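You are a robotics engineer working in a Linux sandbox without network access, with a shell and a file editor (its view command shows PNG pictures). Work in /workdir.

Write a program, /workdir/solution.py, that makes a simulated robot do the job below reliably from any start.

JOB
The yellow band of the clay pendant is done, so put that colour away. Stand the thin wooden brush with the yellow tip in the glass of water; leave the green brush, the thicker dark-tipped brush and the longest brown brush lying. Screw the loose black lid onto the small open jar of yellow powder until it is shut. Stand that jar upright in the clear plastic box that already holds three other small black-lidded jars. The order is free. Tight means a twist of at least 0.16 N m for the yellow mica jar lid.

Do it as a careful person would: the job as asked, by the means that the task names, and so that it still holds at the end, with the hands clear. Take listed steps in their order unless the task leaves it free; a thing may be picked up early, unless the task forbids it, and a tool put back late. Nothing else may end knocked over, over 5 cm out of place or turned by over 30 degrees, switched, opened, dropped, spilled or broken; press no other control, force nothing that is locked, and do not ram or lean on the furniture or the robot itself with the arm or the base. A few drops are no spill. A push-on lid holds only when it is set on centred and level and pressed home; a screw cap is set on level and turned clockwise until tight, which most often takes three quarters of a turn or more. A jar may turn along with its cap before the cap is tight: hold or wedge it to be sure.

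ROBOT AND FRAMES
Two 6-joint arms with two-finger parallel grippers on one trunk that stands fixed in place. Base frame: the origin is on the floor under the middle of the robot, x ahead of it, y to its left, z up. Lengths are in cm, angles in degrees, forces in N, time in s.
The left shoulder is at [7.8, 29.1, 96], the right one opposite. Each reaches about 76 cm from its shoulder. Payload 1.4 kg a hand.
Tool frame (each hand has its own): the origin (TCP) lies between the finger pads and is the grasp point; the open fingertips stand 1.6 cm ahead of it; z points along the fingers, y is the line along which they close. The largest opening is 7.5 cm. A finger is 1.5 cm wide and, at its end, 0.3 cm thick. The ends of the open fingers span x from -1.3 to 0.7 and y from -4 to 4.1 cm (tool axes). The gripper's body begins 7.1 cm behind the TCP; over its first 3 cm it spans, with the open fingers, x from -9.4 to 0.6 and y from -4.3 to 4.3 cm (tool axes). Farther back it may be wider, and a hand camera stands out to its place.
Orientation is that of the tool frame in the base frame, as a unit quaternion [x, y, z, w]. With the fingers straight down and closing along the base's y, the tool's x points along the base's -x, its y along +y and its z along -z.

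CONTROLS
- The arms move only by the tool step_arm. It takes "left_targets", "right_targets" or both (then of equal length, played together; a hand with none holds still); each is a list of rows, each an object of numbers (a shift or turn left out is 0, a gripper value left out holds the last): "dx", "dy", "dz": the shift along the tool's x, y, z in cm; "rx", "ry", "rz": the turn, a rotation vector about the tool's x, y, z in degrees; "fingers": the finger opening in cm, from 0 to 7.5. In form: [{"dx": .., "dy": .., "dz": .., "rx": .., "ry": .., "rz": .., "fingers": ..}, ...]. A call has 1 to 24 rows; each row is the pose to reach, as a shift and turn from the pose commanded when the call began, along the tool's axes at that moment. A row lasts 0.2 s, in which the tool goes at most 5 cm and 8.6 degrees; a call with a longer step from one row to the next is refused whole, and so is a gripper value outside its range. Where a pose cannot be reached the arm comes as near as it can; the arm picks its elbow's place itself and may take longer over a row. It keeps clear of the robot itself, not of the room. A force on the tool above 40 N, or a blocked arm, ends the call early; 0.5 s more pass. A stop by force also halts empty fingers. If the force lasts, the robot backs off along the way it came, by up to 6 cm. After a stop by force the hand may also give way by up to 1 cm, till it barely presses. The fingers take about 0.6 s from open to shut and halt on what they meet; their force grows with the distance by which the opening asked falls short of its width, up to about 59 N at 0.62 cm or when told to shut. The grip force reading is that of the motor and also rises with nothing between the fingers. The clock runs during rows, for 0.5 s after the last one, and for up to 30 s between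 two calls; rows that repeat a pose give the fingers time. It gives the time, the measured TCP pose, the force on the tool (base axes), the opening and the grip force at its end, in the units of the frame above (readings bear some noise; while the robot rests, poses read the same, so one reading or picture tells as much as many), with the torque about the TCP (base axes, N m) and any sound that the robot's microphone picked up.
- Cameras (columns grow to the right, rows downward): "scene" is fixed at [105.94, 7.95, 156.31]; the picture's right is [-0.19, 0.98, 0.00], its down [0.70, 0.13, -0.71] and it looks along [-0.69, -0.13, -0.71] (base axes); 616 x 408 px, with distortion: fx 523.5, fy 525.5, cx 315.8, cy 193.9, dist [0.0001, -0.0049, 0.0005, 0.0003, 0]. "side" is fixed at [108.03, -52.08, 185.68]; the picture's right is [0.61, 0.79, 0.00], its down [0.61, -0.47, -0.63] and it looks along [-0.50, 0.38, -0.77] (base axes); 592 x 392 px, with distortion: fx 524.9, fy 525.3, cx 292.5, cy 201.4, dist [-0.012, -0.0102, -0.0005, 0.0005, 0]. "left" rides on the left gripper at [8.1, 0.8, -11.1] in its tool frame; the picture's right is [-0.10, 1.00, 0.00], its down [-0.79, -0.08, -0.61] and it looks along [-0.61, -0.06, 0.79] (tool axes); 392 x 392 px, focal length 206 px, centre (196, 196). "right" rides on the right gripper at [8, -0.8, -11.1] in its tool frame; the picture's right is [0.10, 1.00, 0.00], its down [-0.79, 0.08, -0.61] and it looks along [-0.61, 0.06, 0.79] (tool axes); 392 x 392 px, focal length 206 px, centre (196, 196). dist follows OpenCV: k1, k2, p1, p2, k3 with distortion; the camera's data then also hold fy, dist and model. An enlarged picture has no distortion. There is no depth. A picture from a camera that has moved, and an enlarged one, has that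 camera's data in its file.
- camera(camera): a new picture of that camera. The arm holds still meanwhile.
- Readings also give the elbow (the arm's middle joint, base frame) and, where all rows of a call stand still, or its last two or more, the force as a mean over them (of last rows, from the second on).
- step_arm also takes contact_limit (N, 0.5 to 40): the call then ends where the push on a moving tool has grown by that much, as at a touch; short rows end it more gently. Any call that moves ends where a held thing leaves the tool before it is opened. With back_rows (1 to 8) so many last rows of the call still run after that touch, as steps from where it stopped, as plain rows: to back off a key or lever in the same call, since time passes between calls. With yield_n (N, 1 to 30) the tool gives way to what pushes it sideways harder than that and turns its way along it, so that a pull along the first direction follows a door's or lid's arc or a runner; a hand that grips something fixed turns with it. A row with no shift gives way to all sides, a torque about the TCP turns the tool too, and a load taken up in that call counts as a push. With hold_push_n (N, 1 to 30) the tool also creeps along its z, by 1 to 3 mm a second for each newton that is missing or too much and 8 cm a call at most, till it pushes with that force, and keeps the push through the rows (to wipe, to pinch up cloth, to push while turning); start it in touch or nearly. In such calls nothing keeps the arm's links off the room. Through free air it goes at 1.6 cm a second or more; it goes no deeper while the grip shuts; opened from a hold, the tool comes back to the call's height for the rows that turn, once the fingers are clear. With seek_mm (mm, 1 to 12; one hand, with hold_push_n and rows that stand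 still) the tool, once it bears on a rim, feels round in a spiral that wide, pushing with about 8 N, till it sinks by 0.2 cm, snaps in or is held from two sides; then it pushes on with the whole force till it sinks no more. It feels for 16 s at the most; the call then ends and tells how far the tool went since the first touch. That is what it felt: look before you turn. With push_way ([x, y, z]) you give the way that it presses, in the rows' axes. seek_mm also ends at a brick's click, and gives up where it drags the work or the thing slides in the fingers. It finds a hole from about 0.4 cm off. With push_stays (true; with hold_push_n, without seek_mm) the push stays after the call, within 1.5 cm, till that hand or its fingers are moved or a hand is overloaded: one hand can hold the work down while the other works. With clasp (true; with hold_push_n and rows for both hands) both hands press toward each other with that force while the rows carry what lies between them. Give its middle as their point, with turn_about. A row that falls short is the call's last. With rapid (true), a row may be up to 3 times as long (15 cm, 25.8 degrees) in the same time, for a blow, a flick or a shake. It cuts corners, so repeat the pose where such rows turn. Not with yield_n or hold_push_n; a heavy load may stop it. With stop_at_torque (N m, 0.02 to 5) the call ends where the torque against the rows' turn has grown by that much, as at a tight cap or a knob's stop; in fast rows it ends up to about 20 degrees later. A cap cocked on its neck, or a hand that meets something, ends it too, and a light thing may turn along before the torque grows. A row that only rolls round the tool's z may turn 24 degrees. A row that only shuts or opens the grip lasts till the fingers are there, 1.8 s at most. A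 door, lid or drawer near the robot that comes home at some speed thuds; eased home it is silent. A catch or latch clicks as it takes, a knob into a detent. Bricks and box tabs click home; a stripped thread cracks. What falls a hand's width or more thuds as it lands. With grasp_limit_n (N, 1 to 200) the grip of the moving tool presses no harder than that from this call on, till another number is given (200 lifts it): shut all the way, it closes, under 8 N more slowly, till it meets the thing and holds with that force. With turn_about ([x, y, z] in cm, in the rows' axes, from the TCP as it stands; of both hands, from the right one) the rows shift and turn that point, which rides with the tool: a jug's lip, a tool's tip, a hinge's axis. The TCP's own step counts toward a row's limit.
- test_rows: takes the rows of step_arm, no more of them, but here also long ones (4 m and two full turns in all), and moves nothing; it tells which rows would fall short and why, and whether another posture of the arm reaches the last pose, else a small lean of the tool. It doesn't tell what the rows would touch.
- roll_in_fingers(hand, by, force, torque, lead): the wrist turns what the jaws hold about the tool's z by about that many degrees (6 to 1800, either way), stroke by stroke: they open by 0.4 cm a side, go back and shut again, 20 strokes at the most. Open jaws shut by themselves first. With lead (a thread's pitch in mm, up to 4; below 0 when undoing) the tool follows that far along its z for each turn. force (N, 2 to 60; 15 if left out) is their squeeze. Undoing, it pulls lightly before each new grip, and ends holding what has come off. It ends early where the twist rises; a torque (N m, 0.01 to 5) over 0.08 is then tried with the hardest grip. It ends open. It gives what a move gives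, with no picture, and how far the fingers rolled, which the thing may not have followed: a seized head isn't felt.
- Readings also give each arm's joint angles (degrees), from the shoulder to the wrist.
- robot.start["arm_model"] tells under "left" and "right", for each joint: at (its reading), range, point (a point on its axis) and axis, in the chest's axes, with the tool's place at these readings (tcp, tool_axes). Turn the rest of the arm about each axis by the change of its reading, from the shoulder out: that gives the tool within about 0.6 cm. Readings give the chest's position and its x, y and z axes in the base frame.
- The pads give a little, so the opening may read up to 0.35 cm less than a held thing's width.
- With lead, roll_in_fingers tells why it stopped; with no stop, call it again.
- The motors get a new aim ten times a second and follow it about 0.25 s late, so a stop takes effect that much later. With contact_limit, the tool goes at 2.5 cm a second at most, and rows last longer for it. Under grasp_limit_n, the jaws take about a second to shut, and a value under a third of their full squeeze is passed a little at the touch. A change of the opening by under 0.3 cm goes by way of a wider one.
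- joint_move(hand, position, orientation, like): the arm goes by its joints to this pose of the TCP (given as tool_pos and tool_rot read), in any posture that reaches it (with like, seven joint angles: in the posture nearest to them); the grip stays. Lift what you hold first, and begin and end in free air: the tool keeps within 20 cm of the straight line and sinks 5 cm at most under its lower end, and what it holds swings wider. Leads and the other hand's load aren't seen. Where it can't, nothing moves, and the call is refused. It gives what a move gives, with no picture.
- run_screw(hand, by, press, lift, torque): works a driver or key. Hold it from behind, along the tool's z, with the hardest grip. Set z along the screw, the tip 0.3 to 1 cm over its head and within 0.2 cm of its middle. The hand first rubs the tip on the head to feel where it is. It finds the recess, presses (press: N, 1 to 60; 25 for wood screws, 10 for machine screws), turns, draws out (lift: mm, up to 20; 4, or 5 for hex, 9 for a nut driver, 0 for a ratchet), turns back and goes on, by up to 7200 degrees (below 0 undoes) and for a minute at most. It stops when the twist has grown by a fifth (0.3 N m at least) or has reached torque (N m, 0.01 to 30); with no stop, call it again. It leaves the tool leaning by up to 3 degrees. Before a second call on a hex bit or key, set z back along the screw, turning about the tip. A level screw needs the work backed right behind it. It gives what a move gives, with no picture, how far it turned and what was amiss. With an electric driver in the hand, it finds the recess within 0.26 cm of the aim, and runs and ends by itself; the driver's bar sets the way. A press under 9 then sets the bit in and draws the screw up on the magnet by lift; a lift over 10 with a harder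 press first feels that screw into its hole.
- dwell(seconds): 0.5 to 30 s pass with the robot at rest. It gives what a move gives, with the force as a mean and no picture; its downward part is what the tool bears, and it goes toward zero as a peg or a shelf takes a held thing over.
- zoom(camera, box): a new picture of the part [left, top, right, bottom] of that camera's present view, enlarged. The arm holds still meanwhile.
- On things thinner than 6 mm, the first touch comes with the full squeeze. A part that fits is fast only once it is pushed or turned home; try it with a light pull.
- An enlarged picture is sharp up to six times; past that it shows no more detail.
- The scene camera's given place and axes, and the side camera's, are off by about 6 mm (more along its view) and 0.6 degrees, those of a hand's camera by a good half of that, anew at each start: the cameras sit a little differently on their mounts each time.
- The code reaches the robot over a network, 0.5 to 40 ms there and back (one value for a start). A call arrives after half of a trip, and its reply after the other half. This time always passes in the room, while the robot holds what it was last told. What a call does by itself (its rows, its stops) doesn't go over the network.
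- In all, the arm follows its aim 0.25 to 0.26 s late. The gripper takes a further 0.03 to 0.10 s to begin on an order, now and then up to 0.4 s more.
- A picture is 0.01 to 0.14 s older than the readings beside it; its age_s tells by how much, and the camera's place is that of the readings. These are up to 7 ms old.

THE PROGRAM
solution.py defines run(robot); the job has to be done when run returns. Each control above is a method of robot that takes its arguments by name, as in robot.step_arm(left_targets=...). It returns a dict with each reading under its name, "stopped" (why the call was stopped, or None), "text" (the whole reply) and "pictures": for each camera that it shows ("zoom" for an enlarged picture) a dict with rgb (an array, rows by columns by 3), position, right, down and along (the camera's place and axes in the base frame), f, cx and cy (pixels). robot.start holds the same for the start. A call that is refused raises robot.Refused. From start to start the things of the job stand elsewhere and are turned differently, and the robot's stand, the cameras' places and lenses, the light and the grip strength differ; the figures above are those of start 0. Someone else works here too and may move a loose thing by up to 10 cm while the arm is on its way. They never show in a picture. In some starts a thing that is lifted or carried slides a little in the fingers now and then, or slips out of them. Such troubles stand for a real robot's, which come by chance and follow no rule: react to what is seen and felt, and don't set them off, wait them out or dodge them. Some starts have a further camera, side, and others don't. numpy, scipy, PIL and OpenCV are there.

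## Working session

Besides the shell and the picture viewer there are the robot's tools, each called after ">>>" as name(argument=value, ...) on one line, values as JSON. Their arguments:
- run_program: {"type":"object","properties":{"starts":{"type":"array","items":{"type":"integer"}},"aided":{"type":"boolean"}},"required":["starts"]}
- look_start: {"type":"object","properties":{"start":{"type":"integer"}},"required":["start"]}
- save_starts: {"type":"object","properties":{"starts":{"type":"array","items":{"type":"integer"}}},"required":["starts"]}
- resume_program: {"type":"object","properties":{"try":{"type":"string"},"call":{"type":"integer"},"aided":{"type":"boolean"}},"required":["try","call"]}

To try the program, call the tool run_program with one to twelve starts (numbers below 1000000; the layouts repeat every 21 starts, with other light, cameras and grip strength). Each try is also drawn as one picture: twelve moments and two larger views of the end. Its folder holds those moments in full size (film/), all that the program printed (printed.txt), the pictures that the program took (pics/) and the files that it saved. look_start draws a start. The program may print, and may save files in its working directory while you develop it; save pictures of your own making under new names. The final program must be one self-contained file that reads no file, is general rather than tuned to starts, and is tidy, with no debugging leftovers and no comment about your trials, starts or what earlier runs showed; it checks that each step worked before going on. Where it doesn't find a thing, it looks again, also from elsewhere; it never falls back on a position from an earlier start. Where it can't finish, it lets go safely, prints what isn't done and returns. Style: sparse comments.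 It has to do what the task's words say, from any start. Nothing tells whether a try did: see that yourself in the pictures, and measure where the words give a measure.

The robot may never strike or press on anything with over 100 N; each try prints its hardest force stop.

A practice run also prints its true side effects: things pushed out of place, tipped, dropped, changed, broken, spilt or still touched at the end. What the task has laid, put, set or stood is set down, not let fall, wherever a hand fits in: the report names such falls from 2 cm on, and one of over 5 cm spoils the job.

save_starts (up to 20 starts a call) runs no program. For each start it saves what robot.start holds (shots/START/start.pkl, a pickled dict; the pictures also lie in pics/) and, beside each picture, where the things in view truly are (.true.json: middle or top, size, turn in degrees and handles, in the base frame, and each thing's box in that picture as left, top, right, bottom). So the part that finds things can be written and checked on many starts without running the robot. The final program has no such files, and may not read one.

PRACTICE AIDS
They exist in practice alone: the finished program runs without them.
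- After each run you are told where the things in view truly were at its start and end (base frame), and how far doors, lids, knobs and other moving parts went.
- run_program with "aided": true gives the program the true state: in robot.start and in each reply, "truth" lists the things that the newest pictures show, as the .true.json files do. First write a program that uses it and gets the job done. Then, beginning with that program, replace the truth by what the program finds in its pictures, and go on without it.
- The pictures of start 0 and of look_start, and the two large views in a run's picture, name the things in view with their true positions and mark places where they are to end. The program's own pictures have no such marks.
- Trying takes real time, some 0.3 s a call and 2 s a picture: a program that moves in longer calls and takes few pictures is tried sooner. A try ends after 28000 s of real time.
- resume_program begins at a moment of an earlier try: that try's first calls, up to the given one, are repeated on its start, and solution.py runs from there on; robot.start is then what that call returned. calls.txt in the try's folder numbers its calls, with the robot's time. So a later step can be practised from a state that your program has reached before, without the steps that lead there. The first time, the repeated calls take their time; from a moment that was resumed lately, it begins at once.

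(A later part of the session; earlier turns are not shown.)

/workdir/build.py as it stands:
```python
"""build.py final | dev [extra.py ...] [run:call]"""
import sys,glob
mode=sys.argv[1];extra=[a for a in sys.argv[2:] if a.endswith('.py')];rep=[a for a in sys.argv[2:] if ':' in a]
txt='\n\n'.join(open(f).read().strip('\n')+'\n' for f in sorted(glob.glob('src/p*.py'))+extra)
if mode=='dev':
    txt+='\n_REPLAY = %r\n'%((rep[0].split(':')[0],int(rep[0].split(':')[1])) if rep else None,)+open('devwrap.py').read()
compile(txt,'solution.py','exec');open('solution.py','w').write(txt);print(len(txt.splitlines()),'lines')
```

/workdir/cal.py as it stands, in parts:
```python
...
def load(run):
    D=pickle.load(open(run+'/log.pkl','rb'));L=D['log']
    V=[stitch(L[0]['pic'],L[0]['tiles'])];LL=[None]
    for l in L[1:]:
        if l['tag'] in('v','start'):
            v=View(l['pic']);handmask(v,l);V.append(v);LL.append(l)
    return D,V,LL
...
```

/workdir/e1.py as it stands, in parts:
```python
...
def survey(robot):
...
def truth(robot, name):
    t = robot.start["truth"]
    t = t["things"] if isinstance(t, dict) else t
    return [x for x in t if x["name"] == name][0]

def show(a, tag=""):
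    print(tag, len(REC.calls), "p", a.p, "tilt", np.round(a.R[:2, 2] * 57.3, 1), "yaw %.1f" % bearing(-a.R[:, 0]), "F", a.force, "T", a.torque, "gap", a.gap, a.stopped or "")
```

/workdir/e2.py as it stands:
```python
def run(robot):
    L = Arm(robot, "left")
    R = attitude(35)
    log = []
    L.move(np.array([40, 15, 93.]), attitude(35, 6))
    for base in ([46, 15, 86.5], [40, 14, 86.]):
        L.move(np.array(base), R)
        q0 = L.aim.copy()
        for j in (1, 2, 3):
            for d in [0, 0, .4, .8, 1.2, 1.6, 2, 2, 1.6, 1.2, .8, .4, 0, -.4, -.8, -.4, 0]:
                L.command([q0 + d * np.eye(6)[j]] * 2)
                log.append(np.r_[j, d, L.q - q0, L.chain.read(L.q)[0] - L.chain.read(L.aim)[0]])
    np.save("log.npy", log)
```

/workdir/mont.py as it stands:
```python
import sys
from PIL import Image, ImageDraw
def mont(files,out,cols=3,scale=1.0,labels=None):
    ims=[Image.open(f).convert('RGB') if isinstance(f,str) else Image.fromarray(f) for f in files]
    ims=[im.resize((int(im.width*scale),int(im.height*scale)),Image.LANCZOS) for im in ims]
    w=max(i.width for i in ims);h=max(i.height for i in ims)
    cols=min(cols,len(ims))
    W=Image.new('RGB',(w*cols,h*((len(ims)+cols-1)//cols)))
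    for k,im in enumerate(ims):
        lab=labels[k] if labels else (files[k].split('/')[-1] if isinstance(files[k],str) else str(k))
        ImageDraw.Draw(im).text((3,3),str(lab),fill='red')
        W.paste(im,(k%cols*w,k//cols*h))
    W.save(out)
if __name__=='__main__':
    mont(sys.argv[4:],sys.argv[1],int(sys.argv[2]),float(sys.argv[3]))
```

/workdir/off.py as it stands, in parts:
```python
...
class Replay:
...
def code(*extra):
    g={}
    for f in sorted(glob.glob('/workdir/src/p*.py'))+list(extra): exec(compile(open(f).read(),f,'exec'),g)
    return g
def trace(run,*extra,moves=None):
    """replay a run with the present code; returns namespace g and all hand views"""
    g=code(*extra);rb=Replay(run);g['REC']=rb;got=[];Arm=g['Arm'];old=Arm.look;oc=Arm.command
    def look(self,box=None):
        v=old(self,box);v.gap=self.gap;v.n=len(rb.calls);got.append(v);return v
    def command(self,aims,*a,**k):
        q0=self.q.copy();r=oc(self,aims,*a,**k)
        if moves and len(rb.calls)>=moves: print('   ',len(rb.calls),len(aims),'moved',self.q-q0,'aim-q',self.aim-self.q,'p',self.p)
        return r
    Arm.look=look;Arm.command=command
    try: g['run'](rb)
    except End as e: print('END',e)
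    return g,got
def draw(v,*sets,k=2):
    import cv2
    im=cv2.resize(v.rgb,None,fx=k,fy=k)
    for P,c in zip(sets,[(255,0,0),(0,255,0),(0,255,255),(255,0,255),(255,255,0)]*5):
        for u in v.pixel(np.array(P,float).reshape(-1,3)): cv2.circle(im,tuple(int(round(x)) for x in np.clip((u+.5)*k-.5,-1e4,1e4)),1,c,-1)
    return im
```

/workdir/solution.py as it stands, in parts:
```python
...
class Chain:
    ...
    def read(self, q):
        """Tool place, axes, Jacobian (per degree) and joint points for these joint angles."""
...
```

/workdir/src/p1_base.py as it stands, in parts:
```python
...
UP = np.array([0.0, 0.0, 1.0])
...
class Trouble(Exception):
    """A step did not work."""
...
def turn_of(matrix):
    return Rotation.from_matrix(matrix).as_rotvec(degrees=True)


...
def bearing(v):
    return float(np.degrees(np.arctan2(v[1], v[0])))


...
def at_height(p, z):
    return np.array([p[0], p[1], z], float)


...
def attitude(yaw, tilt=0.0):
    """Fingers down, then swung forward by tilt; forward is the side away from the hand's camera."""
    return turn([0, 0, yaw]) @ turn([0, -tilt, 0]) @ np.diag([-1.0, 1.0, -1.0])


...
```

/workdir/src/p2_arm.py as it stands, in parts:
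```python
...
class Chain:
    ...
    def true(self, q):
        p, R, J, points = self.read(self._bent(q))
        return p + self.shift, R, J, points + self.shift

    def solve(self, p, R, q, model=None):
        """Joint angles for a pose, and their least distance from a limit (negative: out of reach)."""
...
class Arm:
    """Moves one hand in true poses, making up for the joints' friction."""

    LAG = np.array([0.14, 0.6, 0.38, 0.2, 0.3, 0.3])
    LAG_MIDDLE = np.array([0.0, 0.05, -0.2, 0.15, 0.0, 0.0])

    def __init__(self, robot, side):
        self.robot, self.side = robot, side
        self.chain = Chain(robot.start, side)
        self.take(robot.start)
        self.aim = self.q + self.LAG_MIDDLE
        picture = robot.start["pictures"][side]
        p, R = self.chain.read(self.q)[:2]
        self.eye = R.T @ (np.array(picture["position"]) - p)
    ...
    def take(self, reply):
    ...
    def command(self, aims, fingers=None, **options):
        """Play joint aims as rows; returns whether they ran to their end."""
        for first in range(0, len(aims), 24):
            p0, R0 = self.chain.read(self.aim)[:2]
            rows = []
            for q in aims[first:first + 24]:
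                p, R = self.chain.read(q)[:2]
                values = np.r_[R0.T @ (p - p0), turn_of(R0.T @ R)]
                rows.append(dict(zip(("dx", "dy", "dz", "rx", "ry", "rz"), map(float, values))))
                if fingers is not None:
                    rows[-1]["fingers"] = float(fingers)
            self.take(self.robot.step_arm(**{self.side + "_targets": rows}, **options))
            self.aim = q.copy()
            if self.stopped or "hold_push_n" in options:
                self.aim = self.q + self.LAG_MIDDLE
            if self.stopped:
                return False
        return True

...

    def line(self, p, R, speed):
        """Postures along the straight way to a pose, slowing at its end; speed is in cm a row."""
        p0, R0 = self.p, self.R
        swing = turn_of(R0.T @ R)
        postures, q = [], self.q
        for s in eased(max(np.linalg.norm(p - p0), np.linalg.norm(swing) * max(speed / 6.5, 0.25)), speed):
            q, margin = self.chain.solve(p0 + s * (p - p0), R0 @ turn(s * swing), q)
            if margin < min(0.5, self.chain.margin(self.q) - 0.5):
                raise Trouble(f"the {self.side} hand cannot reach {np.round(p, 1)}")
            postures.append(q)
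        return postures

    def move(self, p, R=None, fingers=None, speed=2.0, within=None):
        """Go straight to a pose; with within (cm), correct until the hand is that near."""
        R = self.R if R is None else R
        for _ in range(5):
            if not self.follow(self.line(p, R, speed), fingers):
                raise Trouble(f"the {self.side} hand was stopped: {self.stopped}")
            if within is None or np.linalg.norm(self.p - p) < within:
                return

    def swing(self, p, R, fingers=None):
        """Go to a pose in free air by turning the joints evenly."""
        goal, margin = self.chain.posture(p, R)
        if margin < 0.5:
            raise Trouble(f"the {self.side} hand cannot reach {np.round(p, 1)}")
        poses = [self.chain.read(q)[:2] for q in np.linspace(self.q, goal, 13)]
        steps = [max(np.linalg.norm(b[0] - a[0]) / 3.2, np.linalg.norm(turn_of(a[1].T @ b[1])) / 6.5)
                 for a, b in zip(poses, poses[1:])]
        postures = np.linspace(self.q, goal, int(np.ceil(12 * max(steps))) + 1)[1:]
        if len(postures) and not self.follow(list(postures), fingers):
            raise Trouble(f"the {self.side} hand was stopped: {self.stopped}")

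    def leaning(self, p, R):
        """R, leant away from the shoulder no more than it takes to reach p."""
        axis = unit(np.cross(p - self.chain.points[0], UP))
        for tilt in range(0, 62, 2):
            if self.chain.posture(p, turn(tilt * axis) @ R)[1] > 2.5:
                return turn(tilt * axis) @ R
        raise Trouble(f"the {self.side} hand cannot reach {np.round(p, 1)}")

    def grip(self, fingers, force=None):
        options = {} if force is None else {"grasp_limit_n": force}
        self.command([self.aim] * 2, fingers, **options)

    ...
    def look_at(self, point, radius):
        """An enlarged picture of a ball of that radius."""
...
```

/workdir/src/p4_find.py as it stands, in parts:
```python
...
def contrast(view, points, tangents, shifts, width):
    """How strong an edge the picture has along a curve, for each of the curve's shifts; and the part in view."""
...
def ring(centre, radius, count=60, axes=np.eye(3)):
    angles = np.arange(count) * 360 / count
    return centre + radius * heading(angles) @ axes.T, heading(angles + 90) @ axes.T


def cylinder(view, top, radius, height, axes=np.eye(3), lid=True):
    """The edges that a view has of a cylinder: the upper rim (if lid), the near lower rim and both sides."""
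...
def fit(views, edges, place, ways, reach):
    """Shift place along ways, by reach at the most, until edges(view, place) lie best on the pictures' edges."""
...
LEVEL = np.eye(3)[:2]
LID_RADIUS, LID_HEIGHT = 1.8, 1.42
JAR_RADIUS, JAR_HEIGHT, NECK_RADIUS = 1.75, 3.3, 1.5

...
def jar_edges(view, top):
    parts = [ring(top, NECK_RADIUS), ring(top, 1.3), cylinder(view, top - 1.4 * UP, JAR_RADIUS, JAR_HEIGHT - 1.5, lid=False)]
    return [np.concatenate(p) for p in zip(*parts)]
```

>>> run_program(starts=[3], aided=true)

```text
start 3: the program ran to its end; ended at 102 s after 105 calls; force stops 0; side effects: none; picture: runs/011_start3/film.png
truly, at the start (base frame, cm): round paint brush middle [36.2, 16.5, 80.4], turned 92.0 degrees; water cup top [39.5, 3.1, 80.7], turned -90.0 degrees; yellow mica jar middle [46.1, 15.5, 81.8], turned 161.0 degrees; clear pigment box top [63.9, -15.6, 80.1], turned -116.0 degrees; short paint brush middle [39.2, 14.5, 80.4], turned -79.0 degrees; thin paint brush middle [42.4, 16.7, 80.4], turned -69.0 degrees; paper scrap middle [43.7, 26.5, 80.3], its own corners [[37.3, 29.0, 80.7], [43.1, 19.7, 81.3], [50.2, 23.9, 80.8], [44.3, 33.4, 80.4]], 100% lying open; oval clay pendant middle [45.0, 27.3, 80.3], turned -60.0 degrees; brush water glass middle [39.5, 3.2, 83.9], turned -90.0 degrees; yellow mica jar lid middle [43.0, 9.0, 80.8], turned -90.0 degrees; silicone mat middle [48.5, 17.3, 80.1], turned -90.0 degrees; needle tool middle [51.8, 18.8, 80.5], turned -32.0 degrees; purple mica jar lid middle [50.3, 34.9, 83.0], turned 92.0 degrees; order form middle [37.1, -23.2, 80.0], its own corners [[30.6, -9.0, 80.1], [29.6, -36.9, 80.0], [43.6, -37.4, 80.0], [44.6, -9.5, 80.0]], 100% lying open;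 long paint brush middle [44.9, -0.8, 80.5], turned -7.0 degrees; purple mica jar middle [50.3, 34.9, 81.8], turned 92.0 degrees
truly, at the end (base frame, cm): round paint brush middle [36.2, 16.5, 80.4], turned 92.0 degrees; water cup top [39.5, 3.1, 80.7], turned -90.0 degrees; yellow mica jar middle [46.1, 15.5, 81.8], turned 161.0 degrees; clear pigment box top [63.9, -15.6, 80.1], turned -116.0 degrees; short paint brush middle [39.2, 14.5, 80.4], turned -79.0 degrees; thin paint brush middle [42.4, 16.7, 80.4], turned -69.0 degrees; yellow mica jar lid middle [43.0, 9.0, 80.8], turned -90.0 degrees; silicone mat middle [48.5, 17.3, 80.1], turned -90.0 degrees; brush water glass middle [39.5, 3.2, 83.9], turned -90.0 degrees; needle tool middle [51.8, 18.8, 80.5], turned -32.0 degrees; bead pot lid middle [52.2, 11.6, 81.2], turned 67.0 degrees; paper scrap middle [43.7, 26.5, 80.3], its own corners [[37.3, 29.0, 80.7], [43.1, 19.7, 81.3], [50.2, 23.9, 80.8], [44.3, 33.4, 80.4]], 100% lying open; bead pot middle [52.2, 11.6, 80.7], turned 67.0 degrees; oval clay pendant middle [45.0, 27.3, 80.3], turned -60.0 degrees; glitter pot lid middle [47.9, 2.9, 80.9], turned -70.0 degrees; glitter pot middle [47.9, 2.9, 80.6], turned -70.0 degrees
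calls 105
```

```bash
cd /workdir && python3 -c "
import numpy as np
np.set_printoptions(suppress=True,linewidth=220,precision=2,threshold=9999)
print(np.load('runs/011_start3/log.npy')[:68])"
```

```text
[[ 1.    0.    0.22 -1.02  1.07 -0.65  0.56  0.32 -0.08  0.01  0.24]
 [ 1.    0.    0.22 -1.02  1.07 -0.65  0.56  0.32 -0.08  0.01  0.24]
 [ 1.    0.4   0.22 -0.35  0.53 -0.36  0.43  0.36  0.01 -0.06  0.29]
 [ 1.    0.8   0.15 -0.01  0.46 -0.22  0.32  0.34  0.   -0.04  0.37]
 [ 1.    1.2   0.15  0.56  0.43 -0.16  0.35  0.33 -0.03 -0.02  0.26]
 [ 1.    1.6   0.1   1.1   0.31 -0.03  0.1   0.25 -0.06 -0.05  0.23]
 [ 1.    2.    0.13  1.12  0.23 -0.2   0.13  0.27  0.12 -0.11  0.51]
 [ 1.    2.    0.12  1.13  0.24 -0.21  0.14  0.26  0.12 -0.1   0.5 ]
 [ 1.    1.6   0.13  1.15  0.26 -0.03  0.13  0.23 -0.05 -0.06  0.21]
 [ 1.    1.2   0.15  1.11  0.22  0.    0.15  0.23 -0.11 -0.05 -0.03]
 [ 1.    0.8   0.16  1.1   0.19 -0.12  0.14  0.23 -0.12 -0.06 -0.3 ]
 [ 1.    0.4   0.11  1.07 -0.12  0.18  0.14  0.25 -0.13 -0.02 -0.42]
 [ 1.    0.    0.15  0.97 -0.1   0.02  0.15  0.23 -0.14 -0.04 -0.66]
 [ 1.   -0.4   0.14  0.74 -0.05  0.08  0.14  0.23 -0.21 -0.02 -0.79]
 [ 1.   -0.8   0.14  0.16 -0.15 -0.03  0.17  0.23 -0.08 -0.05 -0.63]
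 [ 1.   -0.4   0.11  0.09  0.31 -0.32  0.15  0.25 -0.1  -0.02 -0.49]
 [ 1.    0.    0.07  0.1   0.53 -0.28  0.18  0.24 -0.15  0.03 -0.3 ]
 [ 2.    0.    0.07  0.09  0.53 -0.27  0.18  0.24 -0.15  0.03 -0.29]
 [ 2.    0.    0.07  0.09  0.52 -0.29  0.18  0.24 -0.14  0.03 -0.29]
 [ 2.    0.4   0.07  0.12  0.69 -0.44  0.13  0.24  0.02 -0.03 -0.22]
 [ 2.    0.8   0.11  0.19  0.68 -0.13  0.14  0.26  0.07 -0.08 -0.1 ]
 [ 2.    1.2   0.12  0.14  1.09 -0.09  0.14  0.22  0.05 -0.07 -0.07]
 [ 2.    1.6   0.08  0.19  1.38 -0.11  0.16  0.21  0.12 -0.06 -0.07]
 [ 2.    2.    0.06  0.19  1.79 -0.12  0.13  0.2   0.12 -0.05 -0.07]
 [ 2.    2.    0.06  0.19  1.79 -0.12  0.13  0.2   0.12 -0.05 -0.07]
 [ 2.    1.6   0.08  0.17  1.68 -0.01  0.12  0.21 -0.06 -0.02 -0.16]
 [ 2.    1.2   0.08  0.15  1.65 -0.13  0.16  0.21 -0.19  0.03 -0.28]
 [ 2.    0.8   0.06  0.14  1.4  -0.19  0.19  0.23 -0.23  0.06 -0.34]
 [ 2.    0.4   0.08  0.09  0.59  0.01  0.12  0.25 -0.11 -0.   -0.14]
 [ 2.    0.    0.09  0.07  0.14 -0.05  0.16  0.25 -0.06 -0.02 -0.12]
 [ 2.   -0.4   0.09  0.08 -0.1   0.1   0.18  0.25 -0.2   0.02 -0.18]
 [ 2.   -0.8   0.05  0.06 -0.87  0.15  0.17  0.23 -0.02  0.01 -0.02]
 [ 2.   -0.4   0.06  0.03 -0.73  0.09  0.17  0.24  0.12 -0.05  0.1 ]
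 [ 2.    0.    0.1   0.09 -0.04 -0.13  0.15  0.22  0.05 -0.06 -0.07]
 [ 3.    0.    0.1   0.09 -0.04 -0.13  0.15  0.22  0.05 -0.06 -0.07]
 [ 3.    0.    0.1   0.09 -0.04 -0.13  0.15  0.22  0.05 -0.06 -0.07]
 [ 3.    0.4   0.08  0.09 -0.01  0.19  0.14  0.25  0.07 -0.06 -0.08]
 [ 3.    0.8   0.09  0.08 -0.    0.39  0.15  0.25  0.15 -0.08 -0.09]
 [ 3.    1.2   0.05  0.09  0.39  0.59  0.16  0.2   0.05 -0.02 -0.25]
 [ 3.    1.6   0.08  0.1   0.38  1.27  0.15  0.21 -0.07 -0.01 -0.24]
 [ 3.    2.    0.04  0.1   0.64  1.44  0.18  0.13 -0.09  0.04 -0.36]
 [ 3.    2.    0.05  0.07  0.68  1.4   0.16  0.2  -0.09  0.02 -0.35]
 [ 3.    1.6   0.1   0.07  0.29  1.61  0.13  0.22 -0.16 -0.   -0.16]
 [ 3.    1.2   0.18  0.07  0.17  1.6   0.14  0.24 -0.28 -0.03 -0.09]
 [ 3.    0.8   0.07  0.07 -0.04  1.07  0.15  0.24 -0.1   0.01 -0.03]
 [ 3.    0.4   0.08  0.06 -0.04  0.9   0.16  0.25 -0.19  0.02 -0.01]
 [ 3.    0.    0.09  0.09 -0.08  0.21  0.16  0.25 -0.06 -0.02 -0.03]
 [ 3.   -0.4   0.06  0.08 -0.04 -0.14  0.15  0.24 -0.09  0.02 -0.04]
 [ 3.   -0.8   0.09  0.06 -0.04 -0.33  0.13  0.25 -0.18  0.01 -0.01]
 [ 3.   -0.4   0.08  0.06  0.08 -0.41  0.13  0.25 -0.04 -0.02 -0.08]
 [ 3.    0.    0.09  0.08  0.29  0.07  0.12  0.25 -0.18  0.01 -0.17]
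 [ 1.    0.   -0.23  0.88 -0.39  0.39 -0.17 -0.43 -0.06  0.15 -0.37]
 [ 1.    0.   -0.23  0.88 -0.39  0.39 -0.17 -0.43 -0.06  0.15 -0.37]
 [ 1.    0.4  -0.18  0.79  0.08 -0.03 -0.18 -0.41 -0.08  0.12 -0.26]
 [ 1.    0.8  -0.17  0.84  0.11 -0.01 -0.19 -0.41 -0.05  0.1  -0.06]
 [ 1.    1.2  -0.13  0.89  0.21  0.07 -0.07 -0.01 -0.06  0.09  0.12]
 [ 1.    1.6  -0.19  0.91  0.32 -0.33 -0.04  0.    0.13  0.08  0.3 ]
 [ 1.    2.   -0.12  1.2   0.36 -0.3  -0.04  0.1   0.1   0.03  0.35]
 [ 1.    2.   -0.12  1.22  0.34 -0.28 -0.04  0.1   0.1   0.03  0.34]
 [ 1.    1.6  -0.12  1.19  0.37 -0.07 -0.06  0.1  -0.07  0.09  0.12]
 [ 1.    1.2  -0.18  1.21  0.25  0.12 -0.03  0.08 -0.13  0.16 -0.09]
 [ 1.    0.8  -0.19  1.17  0.18  0.05  0.06  0.07 -0.12  0.18 -0.3 ]
 [ 1.    0.4  -0.12  1.08  0.17 -0.05  0.02  0.1  -0.14  0.14 -0.48]
 [ 1.    0.   -0.11  0.85  0.16  0.05  0.02  0.07 -0.2   0.15 -0.58]
 [ 1.   -0.4  -0.14  0.24  0.07 -0.07  0.02  0.09 -0.07  0.12 -0.43]
 [ 1.   -0.8  -0.14 -0.02  0.1  -0.01  0.01  0.09 -0.13  0.15 -0.53]
 [ 1.   -0.4  -0.15 -0.    0.18 -0.13  0.01  0.09 -0.06  0.12 -0.32]
 [ 1.    0.   -0.12  0.03  0.3  -0.13  0.01  0.1  -0.07  0.11 -0.14]]
```

```bash
cd /workdir
cat > tmp/a.py <<'EOF'
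import sys;sys.path.insert(0,'.')
from off import *
from mont import mont
from scipy.optimize import minimize
g,got=trace('010_start0','e1.py','e2.py');globals().update(g)
V=got[-6:]
def best(v,f,x0,steps):
    x=np.array(x0,float)
    for w in (0.04,0.02):
        c=lambda x:-(lambda a:a[0][0]/a[1][0])(contrast(v,*f(x),np.zeros((1,3)),w))
        r=minimize(c,x,method='Nelder-Mead',options=dict(initial_simplex=x+np.vstack([np.zeros(len(x)),np.diag(steps)]),xatol=1e-3));x=r.x
    return x,r.fun
v=V[0]
o=best(v,lambda x:ring([x[0],x[1],83.4],x[2]),[46.42,15.37,1.55],[.03]*3);print('outer',o)
i=best(v,lambda x:ring([x[0],x[1],83.4],x[2]),[46.42,15.37,1.4],[.03]*3);print('inner',i)
c=o[0][:2]
b=best(v,lambda x:cylinder(v,np.r_[c,x[0]],x[1],x[0]-x[2],lid=False),[82,1.72,80.2],[.1,.03,.1]);print('body',b)
for k in(1,):
  w=V[k];l=best(w,lambda x:cylinder(w,np.r_[x[:2],81.55],x[2],x[3]),[43.12,8.58,1.78,1.4],[.03]*4);print('lid',l)
mont([draw(v,ring(np.r_[c,83.4],o[0][2])[0],ring(np.r_[i[0][:2],83.4],i[0][2])[0],cylinder(v,np.r_[c,b[0][0]],b[0][1],b[0][0]-b[0][2])[0]),draw(w,cylinder(w,np.r_[l[0][:2],81.55],*l[0][2:])[0])],'tmp/m.png',2,.8)
EOF
python3 tmp/a.py | tail -4
```

```text
END diverges at 1: camera vs step_armTraceback (most recent call last):
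  File "/workdir/tmp/a.py", line 13, in <module>
    v=V[0]
      ~^^^
IndexError: list index out of range
```

```bash
cd /workdir && python3 - <<'EOF'
s=open('off.py').read()
s=s.replace("    g=code(*extra);rb=Replay(run)","""    if extra==('own',):
        g={};exec(compile(open(f'/workdir/runs/{run}/solution.py').read().split('\\n_REPLAY =')[0],'own','exec'),g)
    else: g=code(*extra)
    rb=Replay(run)""")
open('off.py','w').write(s)
EOF
sed -i "s/trace('010_start0','e1.py','e2.py')/trace('010_start0','own')/" tmp/a.py; python3 tmp/a.py | tail -4
```

```text
outer (array([46.45, 15.36,  1.57]), np.float64(-0.5559225082397461))
inner (array([46.45, 15.35,  1.4 ]), np.float64(-0.6904288609822591))
body (array([81.59,  1.74, 80.24]), np.float64(-0.5555849605136447))
lid (array([43.1 ,  8.58,  1.75,  1.48]), np.float64(-0.44192055861155194))
```

```bash
cd /workdir && python3 - <<'EOF'
s=open('src/p2_arm.py').read()
s=s.replace("""    LAG = np.array([0.14, 0.6, 0.38, 0.2, 0.3, 0.3])
    LAG_MIDDLE = np.array([0.0, 0.05, -0.2, 0.15, 0.0, 0.0])
""","""    LAG = np.array([0.18, 0.78, 0.28, 0.25, 0.24, 0.3])
    SAG = np.array([0.0, 0.03, -0.15, 0.12, 0.0, 0.0])
""")
s=s.replace("LAG_MIDDLE","SAG")
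old=s[s.index('            self.aim = q.copy()'):s.index('    def line(self')]
new='''            lag = np.clip(q - self.q - self.SAG, -self.LAG - 0.3, self.LAG + 0.3)
            self.aim = self.q + self.SAG + (0 if self.stopped or "hold_push_n" in options else lag)
            if self.stopped:
                return False
        return True

    def follow(self, postures, fingers=None, **options):
        """Run through postures, each joint's aim leading it by its friction lag."""
        lag, last, aims = self.aim - self.q - self.SAG, self.q, []
        wanted = 0 * lag
        for k, q in enumerate(postures):
            ahead = postures[min(k + 3, len(postures) - 1)] - last
            wanted = np.where(np.abs(ahead) > 0.06, np.sign(ahead) * self.LAG, wanted)
            lag = lag + np.clip(wanted - lag, -0.7 * self.LAG, 0.7 * self.LAG)
            aims.append(q + lag + self.SAG)
            last = q
        return self.command(aims, fingers, **options)

    def trim(self, p, R, within):
        """Correct the hand's place; the shoulder, which sticks most, is spared where that tilts the hand little."""
        weight = np.array([1, 1, 1, 0.1, 0.1, 0.1])
        for _ in range(8):
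            here, axes, J, _ = self.chain.true(self.q)
            miss = np.r_[p - here, turn_of(R @ axes.T)]
            if np.linalg.norm(miss[:3]) < within and np.linalg.norm(miss[3:]) < 1.5:
                return
            step = np.linalg.lstsq(J * weight[:, None] * [1, 0, 1, 1, 1, 1], miss * weight, rcond=None)[0]
            if np.linalg.norm((miss - J @ step)[3:]) > 1.0:
                step = np.linalg.solve(J.T @ J + 1e-4 * np.eye(6), J.T @ miss)
            if not self.follow([self.q + s * step for s in (0.3, 0.6, 0.8, 0.9)]):
                raise Trouble(f"the {self.side} hand was stopped: {self.stopped}")

'''
s=s.replace(old,new)
old=s[s.index('        for _ in range(5):\n            if not self.follow(self.line'):s.index('    def swing(self')]
new='''        if not self.follow(self.line(p, R, speed), fingers):
            raise Trouble(f"the {self.side} hand was stopped: {self.stopped}")
        if within:
            self.trim(p, R, within)

'''
s=s.replace(old,new)
open('src/p2_arm.py','w').write(s)
s=open('src/p4_find.py').read()
s=s.replace("1.8, 1.42","1.77, 1.45").replace("1.75, 3.3, 1.5","1.73, 3.3, 1.56").replace("ring(top, 1.3), cylinder(view, top - 1.4 * UP, JAR_RADIUS, JAR_HEIGHT - 1.5","ring(top, 1.4), cylinder(view, top - 1.4 * UP, JAR_RADIUS, JAR_HEIGHT - 1.55")
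open('src/p4_find.py','w').write(s)
EOF
cat >> e1.py <<'EOF'

def tru(robot, cam="left"):
    t = robot.camera(camera=cam).get("truth")
    t = t["things"] if isinstance(t, dict) else t
    print("   ", [(x["name"][-3:], x["centre"], x["yaw"], x["tilt"]) for x in t if x["name"].startswith("yellow")])
EOF
cat > e2.py <<'EOF'
def run(robot):
    arms, over, views = survey(robot)
    L = arms["left"]
    lid, jar = (np.array(truth(robot, n)["centre"]) for n in ("yellow mica jar lid", "yellow mica jar"))
    R = attitude(35)
    off = -0.1 * R[:, 0]
    p = at_height(jar, 92)
    L.swing(p, L.leaning(p, R), fingers=7.5)
    L.move(at_height(jar, 86) + off, R, within=0.1); show(L)
    jar, s = fit([L.look_at(jar, 3)], jar_edges, at_height(jar, 83.4), LEVEL, 1); print(jar, s)
    L.move(at_height(lid, 86) + off, R, within=0.1, fingers=5.5); show(L)
    lid, s = fit([L.look_at(lid, 3)], lid_edges, at_height(lid, 81.55), LEVEL, 1); print(lid, s)
    L.move(at_height(lid, 81.95) + off, R, within=0.1); show(L)
    L.grip(0, 40); show(L)
    L.move(at_height(lid, 87) + off, R)
    L.move(at_height(jar, 87) + off, R, within=0.1); show(L)
    v = L.look_at(L.p - UP, 4)
    top, s = fit([v], lid_edges, L.p + L.R @ [.1, 0, .42], L.R.T[:2], 0.6)
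    held = L.R.T @ (top - L.p); print(held, s)
    L.move(jar + (LID_HEIGHT + 0.3) * UP - R @ held, R, within=0.08); show(L)
    tru(robot)
    L.command([L.aim] * 12, hold_push_n=6); show(L)
    tru(robot)
    for k in range(5):
        r = robot.step_arm(left_targets=[{"rz": 6.0 * i} for i in (1, 2, 3, 4)], hold_push_n=10, turn_about=[float(x) for x in held]); L.take(r); show(L)
        tru(robot)
    print(r["text"])
EOF
python3 build.py dev e1.py e2.py
```

```text
775 lines
```

>>> run_program(starts=[0], aided=true)

```text
start 0: the program ran to its end; ended at 75 s after 78 calls; force stops 0; side effects: jar yellow/cap is still touched; picture: runs/012_start0/film.png
truly, at the start (base frame, cm): round paint brush middle [36.2, 16.5, 80.4], turned 92.0 degrees; water cup top [39.5, 3.1, 80.7], turned -90.0 degrees; yellow mica jar middle [46.1, 15.5, 81.8], turned 161.0 degrees; clear pigment box top [63.9, -15.6, 80.1], turned -116.0 degrees; short paint brush middle [39.2, 14.5, 80.4], turned -79.0 degrees; brush water glass middle [39.5, 3.2, 83.9], turned -90.0 degrees; order form middle [37.1, -23.2, 80.0], its own corners [[30.6, -9.0, 80.1], [29.6, -36.9, 80.0], [43.6, -37.4, 80.0], [44.6, -9.5, 80.0]], 100% lying open; thin paint brush middle [42.4, 16.7, 80.4], turned -69.0 degrees; yellow mica jar lid middle [43.0, 9.0, 80.8], turned -90.0 degrees; long paint brush middle [44.9, -0.8, 80.5], turned -7.0 degrees; clay scrap middle [49.0, -24.4, 84.6], turned 168.0 degrees; clear plastic bag middle [48.8, -24.3, 84.5]; packing slip middle [47.4, -19.8, 80.0], its own corners [[42.7, -8.7, 80.0], [38.9, -28.3, 80.0], [52.1, -30.9, 80.0], [55.9, -11.3, 80.0]], 100% lying open; clay scrap middle [48.8, -24.6, 83.9], turned -124.0 degrees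; paper scrap middle [43.7, 26.5, 80.3], its own corners [[37.3, 29.0, 80.7], [43.1, 19.7, 81.3], [50.2, 23.9, 80.8], [44.3, 33.4, 80.4]], 100% lying open; clay scrap middle [49.2, -24.3, 83.2], turned -170.0 degrees
truly, at the end (base frame, cm): round paint brush middle [36.2, 16.5, 80.4], turned 92.0 degrees; water cup top [39.5, 3.1, 80.7], turned -90.0 degrees; yellow mica jar middle [45.5, 15.5, 81.8], turned 134.0 degrees; clear pigment box top [63.9, -15.6, 80.1], turned -116.0 degrees; yellow mica jar lid middle [45.5, 15.6, 83.1], turned 150.0 degrees; thin paint brush middle [42.4, 16.7, 80.4], turned -69.0 degrees; silicone mat middle [48.5, 17.3, 80.1], turned -90.0 degrees; short paint brush middle [39.2, 14.5, 80.4], turned -79.0 degrees; needle tool middle [51.8, 18.8, 80.5], turned -32.0 degrees; bead pot lid middle [52.2, 11.6, 81.2], turned 67.0 degrees; bead pot middle [52.2, 11.6, 80.7], turned 67.0 degrees; paper scrap middle [43.7, 26.5, 80.3], its own corners [[37.3, 29.0, 80.7], [43.1, 19.7, 81.3], [50.2, 23.9, 80.8], [44.3, 33.4, 80.4]], 100% lying open; oval clay pendant middle [45.0, 27.3, 80.3], turned -60.0 degrees; glitter pot lid middle [47.9, 2.9, 80.9], turned -70.0 degrees; glitter pot middle [47.9, 2.9, 80.6], turned -70.0 degrees; brush water glass middle [39.5, 3.2, 83.9], turned -90.0 degrees
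   0.   -0.01] gap 5.51 
[43.14  8.62 81.55] 0.5086405277252197
 58 p [43.23  8.73 81.97] tilt [-0. -0.] yaw 35.0 F [ 0.2 -0.9  1.5] T [0.01 0.   0.01] gap 5.51 
 59 p [43.13  8.77 81.78] tilt [-0.1 -0. ] yaw 35.0 F [ 3.54 -1.4   0.09] T [ 0.03 -0.01 -0.01] gap 3.48 
 63 p [46.48 15.23 86.99] tilt [ 0.2 -0.2] yaw 35.2 F [ 1.9 -0.3  0.6] T [-0.05  0.01  0.02] gap 3.48 
[ 0.09 -0.05  0.42] 0.6876592167088242
 65 p [46.45 15.35 85.56] tilt [-0.2  0. ] yaw 35.1 F [-1.2  0.2  1. ] T [0.01 0.03 0.03] gap 3.48 
    [('jar', [46.1, 15.5, 81.8], 161.0, 0), ('lid', [45.8, 15.4, 84.6], -91.0, 1)]
 67 p [46.4  15.44 85.07] tilt [ 0.5 -0.2] yaw 35.2 F [ 5.31 -1.52  5.86] T [ 0.13 -0.25  0.03] gap 3.48 
    [('jar', [46.1, 15.6, 81.8], 161.0, 1), ('lid', [46.0, 15.5, 84.1], -91.0, 1)]
 69 p [46.28 15.44 84.27] tilt [ 0.9 -1. ] yaw 12.0 F [ 4.2 -0.3  5.7] T [ 0.02 -0.11  0.04] gap 3.48 
    [('jar', [45.8, 15.7, 81.8], 149.0, 2), ('lid', [45.8, 15.7, 83.3], -114.0, 2)]
 71 p [46.03 15.24 84.26] tilt [ 1.4 -1.3] yaw -12.5 F [-5.7  1.9  8.2] T [-0.02 -0.24  0.06] gap 3.48 
    [('jar', [45.6, 15.6, 81.8], 141.0, 2), ('lid', [45.6, 15.6, 83.3], -138.0, 2)]
 73 p [45.87 15.17 84.21] tilt [ 1.2 -1.5] yaw -36.5 F [ 8.2 -3.  11.1] T [-0.11 -0.16  0.12] gap 3.48 
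    [('jar', [45.5, 15.6, 81.8], 138.0, 2), ('lid', [45.5, 15.6, 83.2], -162.0, 2)]
 75 p [45.72 15.18 84.11] tilt [ 1.2 -1.1] yaw -60.3 F [-0.9 -1.2 11.4] T [-0.04 -0.13  0.05] gap 3.48 
    [('jar', [45.5, 15.5, 81.8], 135.0, 1), ('lid', [45.5, 15.6, 83.2], 174.0, 2)]
 77 p [45.58 15.15 84.09] tilt [ 1. -1.] yaw -84.4 F [ 6.  -3.3 10.5] T [-0.1  -0.04  0.06] gap 3.48 
    [('jar', [45.5, 15.5, 81.8], 134.0, 1), ('lid', [45.5, 15.6, 83.2], 150.0, 1)]
time_s: 74.6
left_tool_pos: [46.28, 16.21, 84.32]
left_tool_rot: [0.694, 0.718, -0.022, -0.056]
left_force: [6.0, -3.3, 10.5]
left_wrist_torque: [-0.1, -0.04, 0.06]
left_finger_gap: 3.48
left_grip_force: 35.0
left_joint angles: [24.1, 50.7, 0.0, 64.0, 72.2, 89.7, -64.0]
left_elbow: [26.49, 20.81, 112.7]
right_tool_pos: [25.92, -29.97, 100.31]
right_tool_rot: [0.0, 1.0, 0.001, 0.002]
right_force: [1.2, 0.3, 0.7]
right_wrist_torque: [-0.01, 0.0, 0.03]
right_finger_gap: 7.51
right_grip_force: 0.0
right_joint angles: [0.0, -6.3, 0.0, 105.3, 80.9, 89.9, 0.0]
right_elbow: [5.09, -30.0, 122.21]
left joints allow a turn about the tool's z of: [50.0, -190.0]
chest position: [-0.03, -0.01, 96.01]
chest axes: [[1.0, 0.0, 0.0002], [0.0, 1.0, 0.0001], [-0.0002, -0.0001, 1.0]]
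calls 78
```

```bash
cd /workdir
cat >> e2.py <<'EOF'
    print("#####")
    L.aim = L.q + L.SAG
    for stroke in range(3):
        top = L.p + L.R @ held
        L.grip(4.6)
        L.move(top + 1.8 * UP - L.R @ held)
        R = attitude(60)
        L.move(top + 1.8 * UP - R @ held, R, within=0.1)
        top, s = fit([L.look_at(top, 3)], lambda v, t: ring(t, LID_RADIUS), top, LEVEL, 0.8)
        L.move(top - R @ held, R, within=0.08)
        L.grip(0, 200); show(L)
        L.command([L.aim] * 10, hold_push_n=25, push_stays=True)
        for k in range(6):
            r = robot.step_arm(left_targets=[{"rz": 6.0 * i} for i in (1, 2, 3, 4)], hold_push_n=25, push_stays=True, turn_about=[float(x) for x in held]); L.take(r)
            print(np.round(L.p[2], 2), np.round(L.R[:2, 2] * 57.3, 1), round(bearing(-L.R[:, 0])), L.force, L.torque[2], L.stopped or "", end="")
            tru(robot)
        L.aim = L.q + L.SAG
EOF
sed -i 's/    print(r\["text"\])//' e2.py; python3 build.py dev e1.py e2.py 012_start0:78
```

```text
792 lines
```

>>> resume_program(try="012_start0", call=78, aided=true)

```text
start 0: the program ran to its end; ended at 208 s after 101 calls; force stops 2, the hardest at 40 N; side effects: brush green was pushed out of place; jar yellow/cap is still touched; picture: runs/013_start0/film.png
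truly, at the start (base frame, cm): round paint brush middle [36.2, 16.5, 80.4], turned 92.0 degrees; water cup top [39.5, 3.1, 80.7], turned -90.0 degrees; yellow mica jar middle [46.1, 15.5, 81.8], turned 161.0 degrees; clear pigment box top [63.9, -15.6, 80.1], turned -116.0 degrees; short paint brush middle [39.2, 14.5, 80.4], turned -79.0 degrees; brush water glass middle [39.5, 3.2, 83.9], turned -90.0 degrees; order form middle [37.1, -23.2, 80.0], its own corners [[30.6, -9.0, 80.1], [29.6, -36.9, 80.0], [43.6, -37.4, 80.0], [44.6, -9.5, 80.0]], 100% lying open; thin paint brush middle [42.4, 16.7, 80.4], turned -69.0 degrees; yellow mica jar lid middle [43.0, 9.0, 80.8], turned -90.0 degrees; long paint brush middle [44.9, -0.8, 80.5], turned -7.0 degrees; clay scrap middle [49.0, -24.4, 84.6], turned 168.0 degrees; clear plastic bag middle [48.8, -24.3, 84.5]; packing slip middle [47.4, -19.8, 80.0], its own corners [[42.7, -8.7, 80.0], [38.9, -28.3, 80.0], [52.1, -30.9, 80.0], [55.9, -11.3, 80.0]], 100% lying open; clay scrap middle [48.8, -24.6, 83.9], turned -124.0 degrees; paper scrap middle [43.7, 26.5, 80.3], its own corners [[37.3, 29.0, 80.7], [43.1, 19.7, 81.3], [50.2, 23.9, 80.8], [44.3, 33.4, 80.4]], 100% lying open; clay scrap middle [49.2, -24.3, 83.2], turned -170.0 degrees
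truly, at the end (base frame, cm): round paint brush middle [36.0, 16.5, 80.4], turned 94.0 degrees; water cup top [39.6, 3.1, 80.6], turned -90.0 degrees; yellow mica jar middle [41.2, 12.6, 81.7], turned -98.0 degrees; clear pigment box top [63.9, -15.6, 80.1], turned -116.0 degrees; yellow mica jar lid middle [41.2, 12.6, 82.9], turned 93.0 degrees; short paint brush middle [38.0, 14.7, 80.4], turned -77.0 degrees; thin paint brush middle [38.3, 16.3, 80.4], turned -78.0 degrees; brush water glass middle [39.6, 3.1, 83.9], turned -90.0 degrees; silicone mat middle [48.6, 17.3, 80.1], turned -90.0 degrees; bead pot lid middle [52.3, 11.6, 81.2], turned 67.0 degrees; bead pot middle [52.3, 11.6, 80.7], turned 67.0 degrees; glitter pot lid middle [48.0, 2.8, 80.9], turned -70.0 degrees; glitter pot middle [48.0, 2.8, 80.6], turned -70.0 degrees; needle tool middle [51.9, 18.7, 80.5], turned -32.0 degrees; long paint brush middle [45.0, -0.9, 80.5], turned -7.0 degrees; paper scrap middle [43.8, 26.5, 80.3], its own corners [[37.3, 29.0, 80.7], [43.1, 19.7, 81.3], [50.2, 23.9, 80.8], [44.3, 33.4, 80.3]], 100% lying open
ap 3.46 
84.12 [ 2.1 -3.4] 37 [-2.9  2.5 22.2] 0.13     [('jar', [44.9, 15.5, 81.8], 137.0, 4), ('lid', [44.9, 15.6, 83.2], 134.0, 4)]
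84.12 [ 2.5 -3.4] 13 [-3.3  2.4 24.2] 0.13     [('jar', [44.8, 15.4, 81.8], 132.0, 4), ('lid', [44.8, 15.4, 83.2], 110.0, 5)]
84.1 [ 2.8 -2.9] -10 [ 0.2  0.4 26. ] 0.11     [('jar', [44.7, 15.2, 81.8], 126.0, 4), ('lid', [44.6, 15.3, 83.2], 87.0, 4)]
84.08 [ 3.2 -2.4] -35 [-2.   0.4 26.1] 0.07     [('jar', [44.6, 15.2, 81.8], 122.0, 4), ('lid', [44.6, 15.2, 83.1], 62.0, 4)]
84.07 [ 3.3 -1.8] -59 [-2.1  1.1 25.3] 0.06     [('jar', [44.6, 15.1, 81.8], 121.0, 4), ('lid', [44.5, 15.2, 83.1], 38.0, 4)]
84.02 [ 3.5 -1.1] -83 [-1.  -2.3 25.9] 0.03     [('jar', [44.6, 15.1, 81.8], 120.0, 4), ('lid', [44.6, 15.1, 83.1], 14.0, 4)]
 130 p [44.65 15.06 84.04] tilt [-0.   0.1] yaw 59.8 F [-3.57  0.55 -0.04] T [-0.02  0.    0.01] gap 3.43 
84.04 [ 2.7 -3.1] 37 [ 2.6  1.5 22.7] 0.12     [('jar', [44.8, 15.1, 81.8], 120.0, 4), ('lid', [44.8, 15.1, 83.1], -5.0, 4)]
84.08 [ 2.8 -3.4] 13 [-3.2  3.2 25.3] 0.14     [('jar', [44.8, 15.0, 81.8], 115.0, 4), ('lid', [44.7, 15.0, 83.1], -28.0, 4)]
84.03 [ 2.7 -3. ] -11 [-2.1  1.4 25.9] 0.12     [('jar', [44.4, 14.6, 81.8], 98.0, 3), ('lid', [44.4, 14.6, 83.0], -52.0, 3)]
84.0 [ 2.8 -2.9] -35 [ 2.3 -1.3 26.3] 0.12     [('jar', [44.1, 14.2, 81.8], 80.0, 2), ('lid', [44.1, 14.3, 83.0], -76.0, 2)]
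84.01 [ 3.1 -3. ] -58 [-1. -1. 27.] 0.09     [('jar', [43.9, 13.9, 81.8], 61.0, 2), ('lid', [43.9, 13.9, 83.0], -100.0, 3)]
84.01 [ 2.8 -3.9] -83 [-1.  -3.7 27.4] 0.06     [('jar', [43.8, 13.3, 81.8], 36.0, 3), ('lid', [43.7, 13.4, 83.0], -125.0, 4)]
 166 p [43.89 13.26 83.99] tilt [-0.1  0.1] yaw 60.0 F [-4.73  1.77  0.04] T [ 0.02 -0.05 -0.03] gap 3.48 
83.99 [ 1.9 -3.6] 37 [ 0.4  1.5 23. ] 0.15     [('jar', [43.6, 12.8, 81.8], 14.0, 4), ('lid', [43.5, 12.9, 83.0], -148.0, 4)]
84.02 [ 1.4 -3.9] 13 [-3.2  3.6 24.7] 0.14     [('jar', [43.0, 12.6, 81.8], -10.0, 4), ('lid', [43.0, 12.6, 83.0], -172.0, 4)]
84.01 [ 0.7 -3.6] -10 [ 0.7 -0.9 27. ] 0.12     [('jar', [42.4, 12.4, 81.8], -34.0, 3), ('lid', [42.4, 12.5, 83.0], 165.0, 4)]
84.02 [ 0.1 -3. ] -34 [-3.1 -0.3 26.8] 0.1     [('jar', [41.8, 12.4, 81.8], -58.0, 2), ('lid', [41.8, 12.5, 83.0], 141.0, 3)]
83.97 [-0.2 -2.1] -58 [-0.5 -1.8 24.9] 0.11     [('jar', [41.4, 12.4, 81.8], -80.0, 2), ('lid', [41.4, 12.5, 83.0], 117.0, 2)]
83.94 [-0.5 -1.5] -82 [-2.8 -4.8 27.1] 0.16     [('jar', [41.1, 12.6, 81.7], -98.0, 1), ('lid', [41.2, 12.6, 82.9], 93.0, 1)]
calls 179
```

```bash
cd /workdir && sed -n '/#####/,$p' runs/013_start0/printed.txt | head -16
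```

```text
#####
 94 p [45.12 15.59 84.05] tilt [ 0.1 -0.3] yaw 60.2 F [-0.72 -0.19  0.06] T [ 0.01 -0.02  0.02] gap 3.46 
84.12 [ 2.1 -3.4] 37 [-2.9  2.5 22.2] 0.13     [('jar', [44.9, 15.5, 81.8], 137.0, 4), ('lid', [44.9, 15.6, 83.2], 134.0, 4)]
84.12 [ 2.5 -3.4] 13 [-3.3  2.4 24.2] 0.13     [('jar', [44.8, 15.4, 81.8], 132.0, 4), ('lid', [44.8, 15.4, 83.2], 110.0, 5)]
84.1 [ 2.8 -2.9] -10 [ 0.2  0.4 26. ] 0.11     [('jar', [44.7, 15.2, 81.8], 126.0, 4), ('lid', [44.6, 15.3, 83.2], 87.0, 4)]
84.08 [ 3.2 -2.4] -35 [-2.   0.4 26.1] 0.07     [('jar', [44.6, 15.2, 81.8], 122.0, 4), ('lid', [44.6, 15.2, 83.1], 62.0, 4)]
84.07 [ 3.3 -1.8] -59 [-2.1  1.1 25.3] 0.06     [('jar', [44.6, 15.1, 81.8], 121.0, 4), ('lid', [44.5, 15.2, 83.1], 38.0, 4)]
84.02 [ 3.5 -1.1] -83 [-1.  -2.3 25.9] 0.03     [('jar', [44.6, 15.1, 81.8], 120.0, 4), ('lid', [44.6, 15.1, 83.1], 14.0, 4)]
 130 p [44.65 15.06 84.04] tilt [-0.   0.1] yaw 59.8 F [-3.57  0.55 -0.04] T [-0.02  0.    0.01] gap 3.43 
84.04 [ 2.7 -3.1] 37 [ 2.6  1.5 22.7] 0.12     [('jar', [44.8, 15.1, 81.8], 120.0, 4), ('lid', [44.8, 15.1, 83.1], -5.0, 4)]
84.08 [ 2.8 -3.4] 13 [-3.2  3.2 25.3] 0.14     [('jar', [44.8, 15.0, 81.8], 115.0, 4), ('lid', [44.7, 15.0, 83.1], -28.0, 4)]
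84.03 [ 2.7 -3. ] -11 [-2.1  1.4 25.9] 0.12     [('jar', [44.4, 14.6, 81.8], 98.0, 3), ('lid', [44.4, 14.6, 83.0], -52.0, 3)]
84.0 [ 2.8 -2.9] -35 [ 2.3 -1.3 26.3] 0.12     [('jar', [44.1, 14.2, 81.8], 80.0, 2), ('lid', [44.1, 14.3, 83.0], -76.0, 2)]
84.01 [ 3.1 -3. ] -58 [-1. -1. 27.] 0.09     [('jar', [43.9, 13.9, 81.8], 61.0, 2), ('lid', [43.9, 13.9, 83.0], -100.0, 3)]
84.01 [ 2.8 -3.9] -83 [-1.  -3.7 27.4] 0.06     [('jar', [43.8, 13.3, 81.8], 36.0, 3), ('lid', [43.7, 13.4, 83.0], -125.0, 4)]
 166 p [43.89 13.26 83.99] tilt [-0.1  0.1] yaw 60.0 F [-4.73  1.77  0.04] T [ 0.02 -0.05 -0.03] gap 3.48 
```

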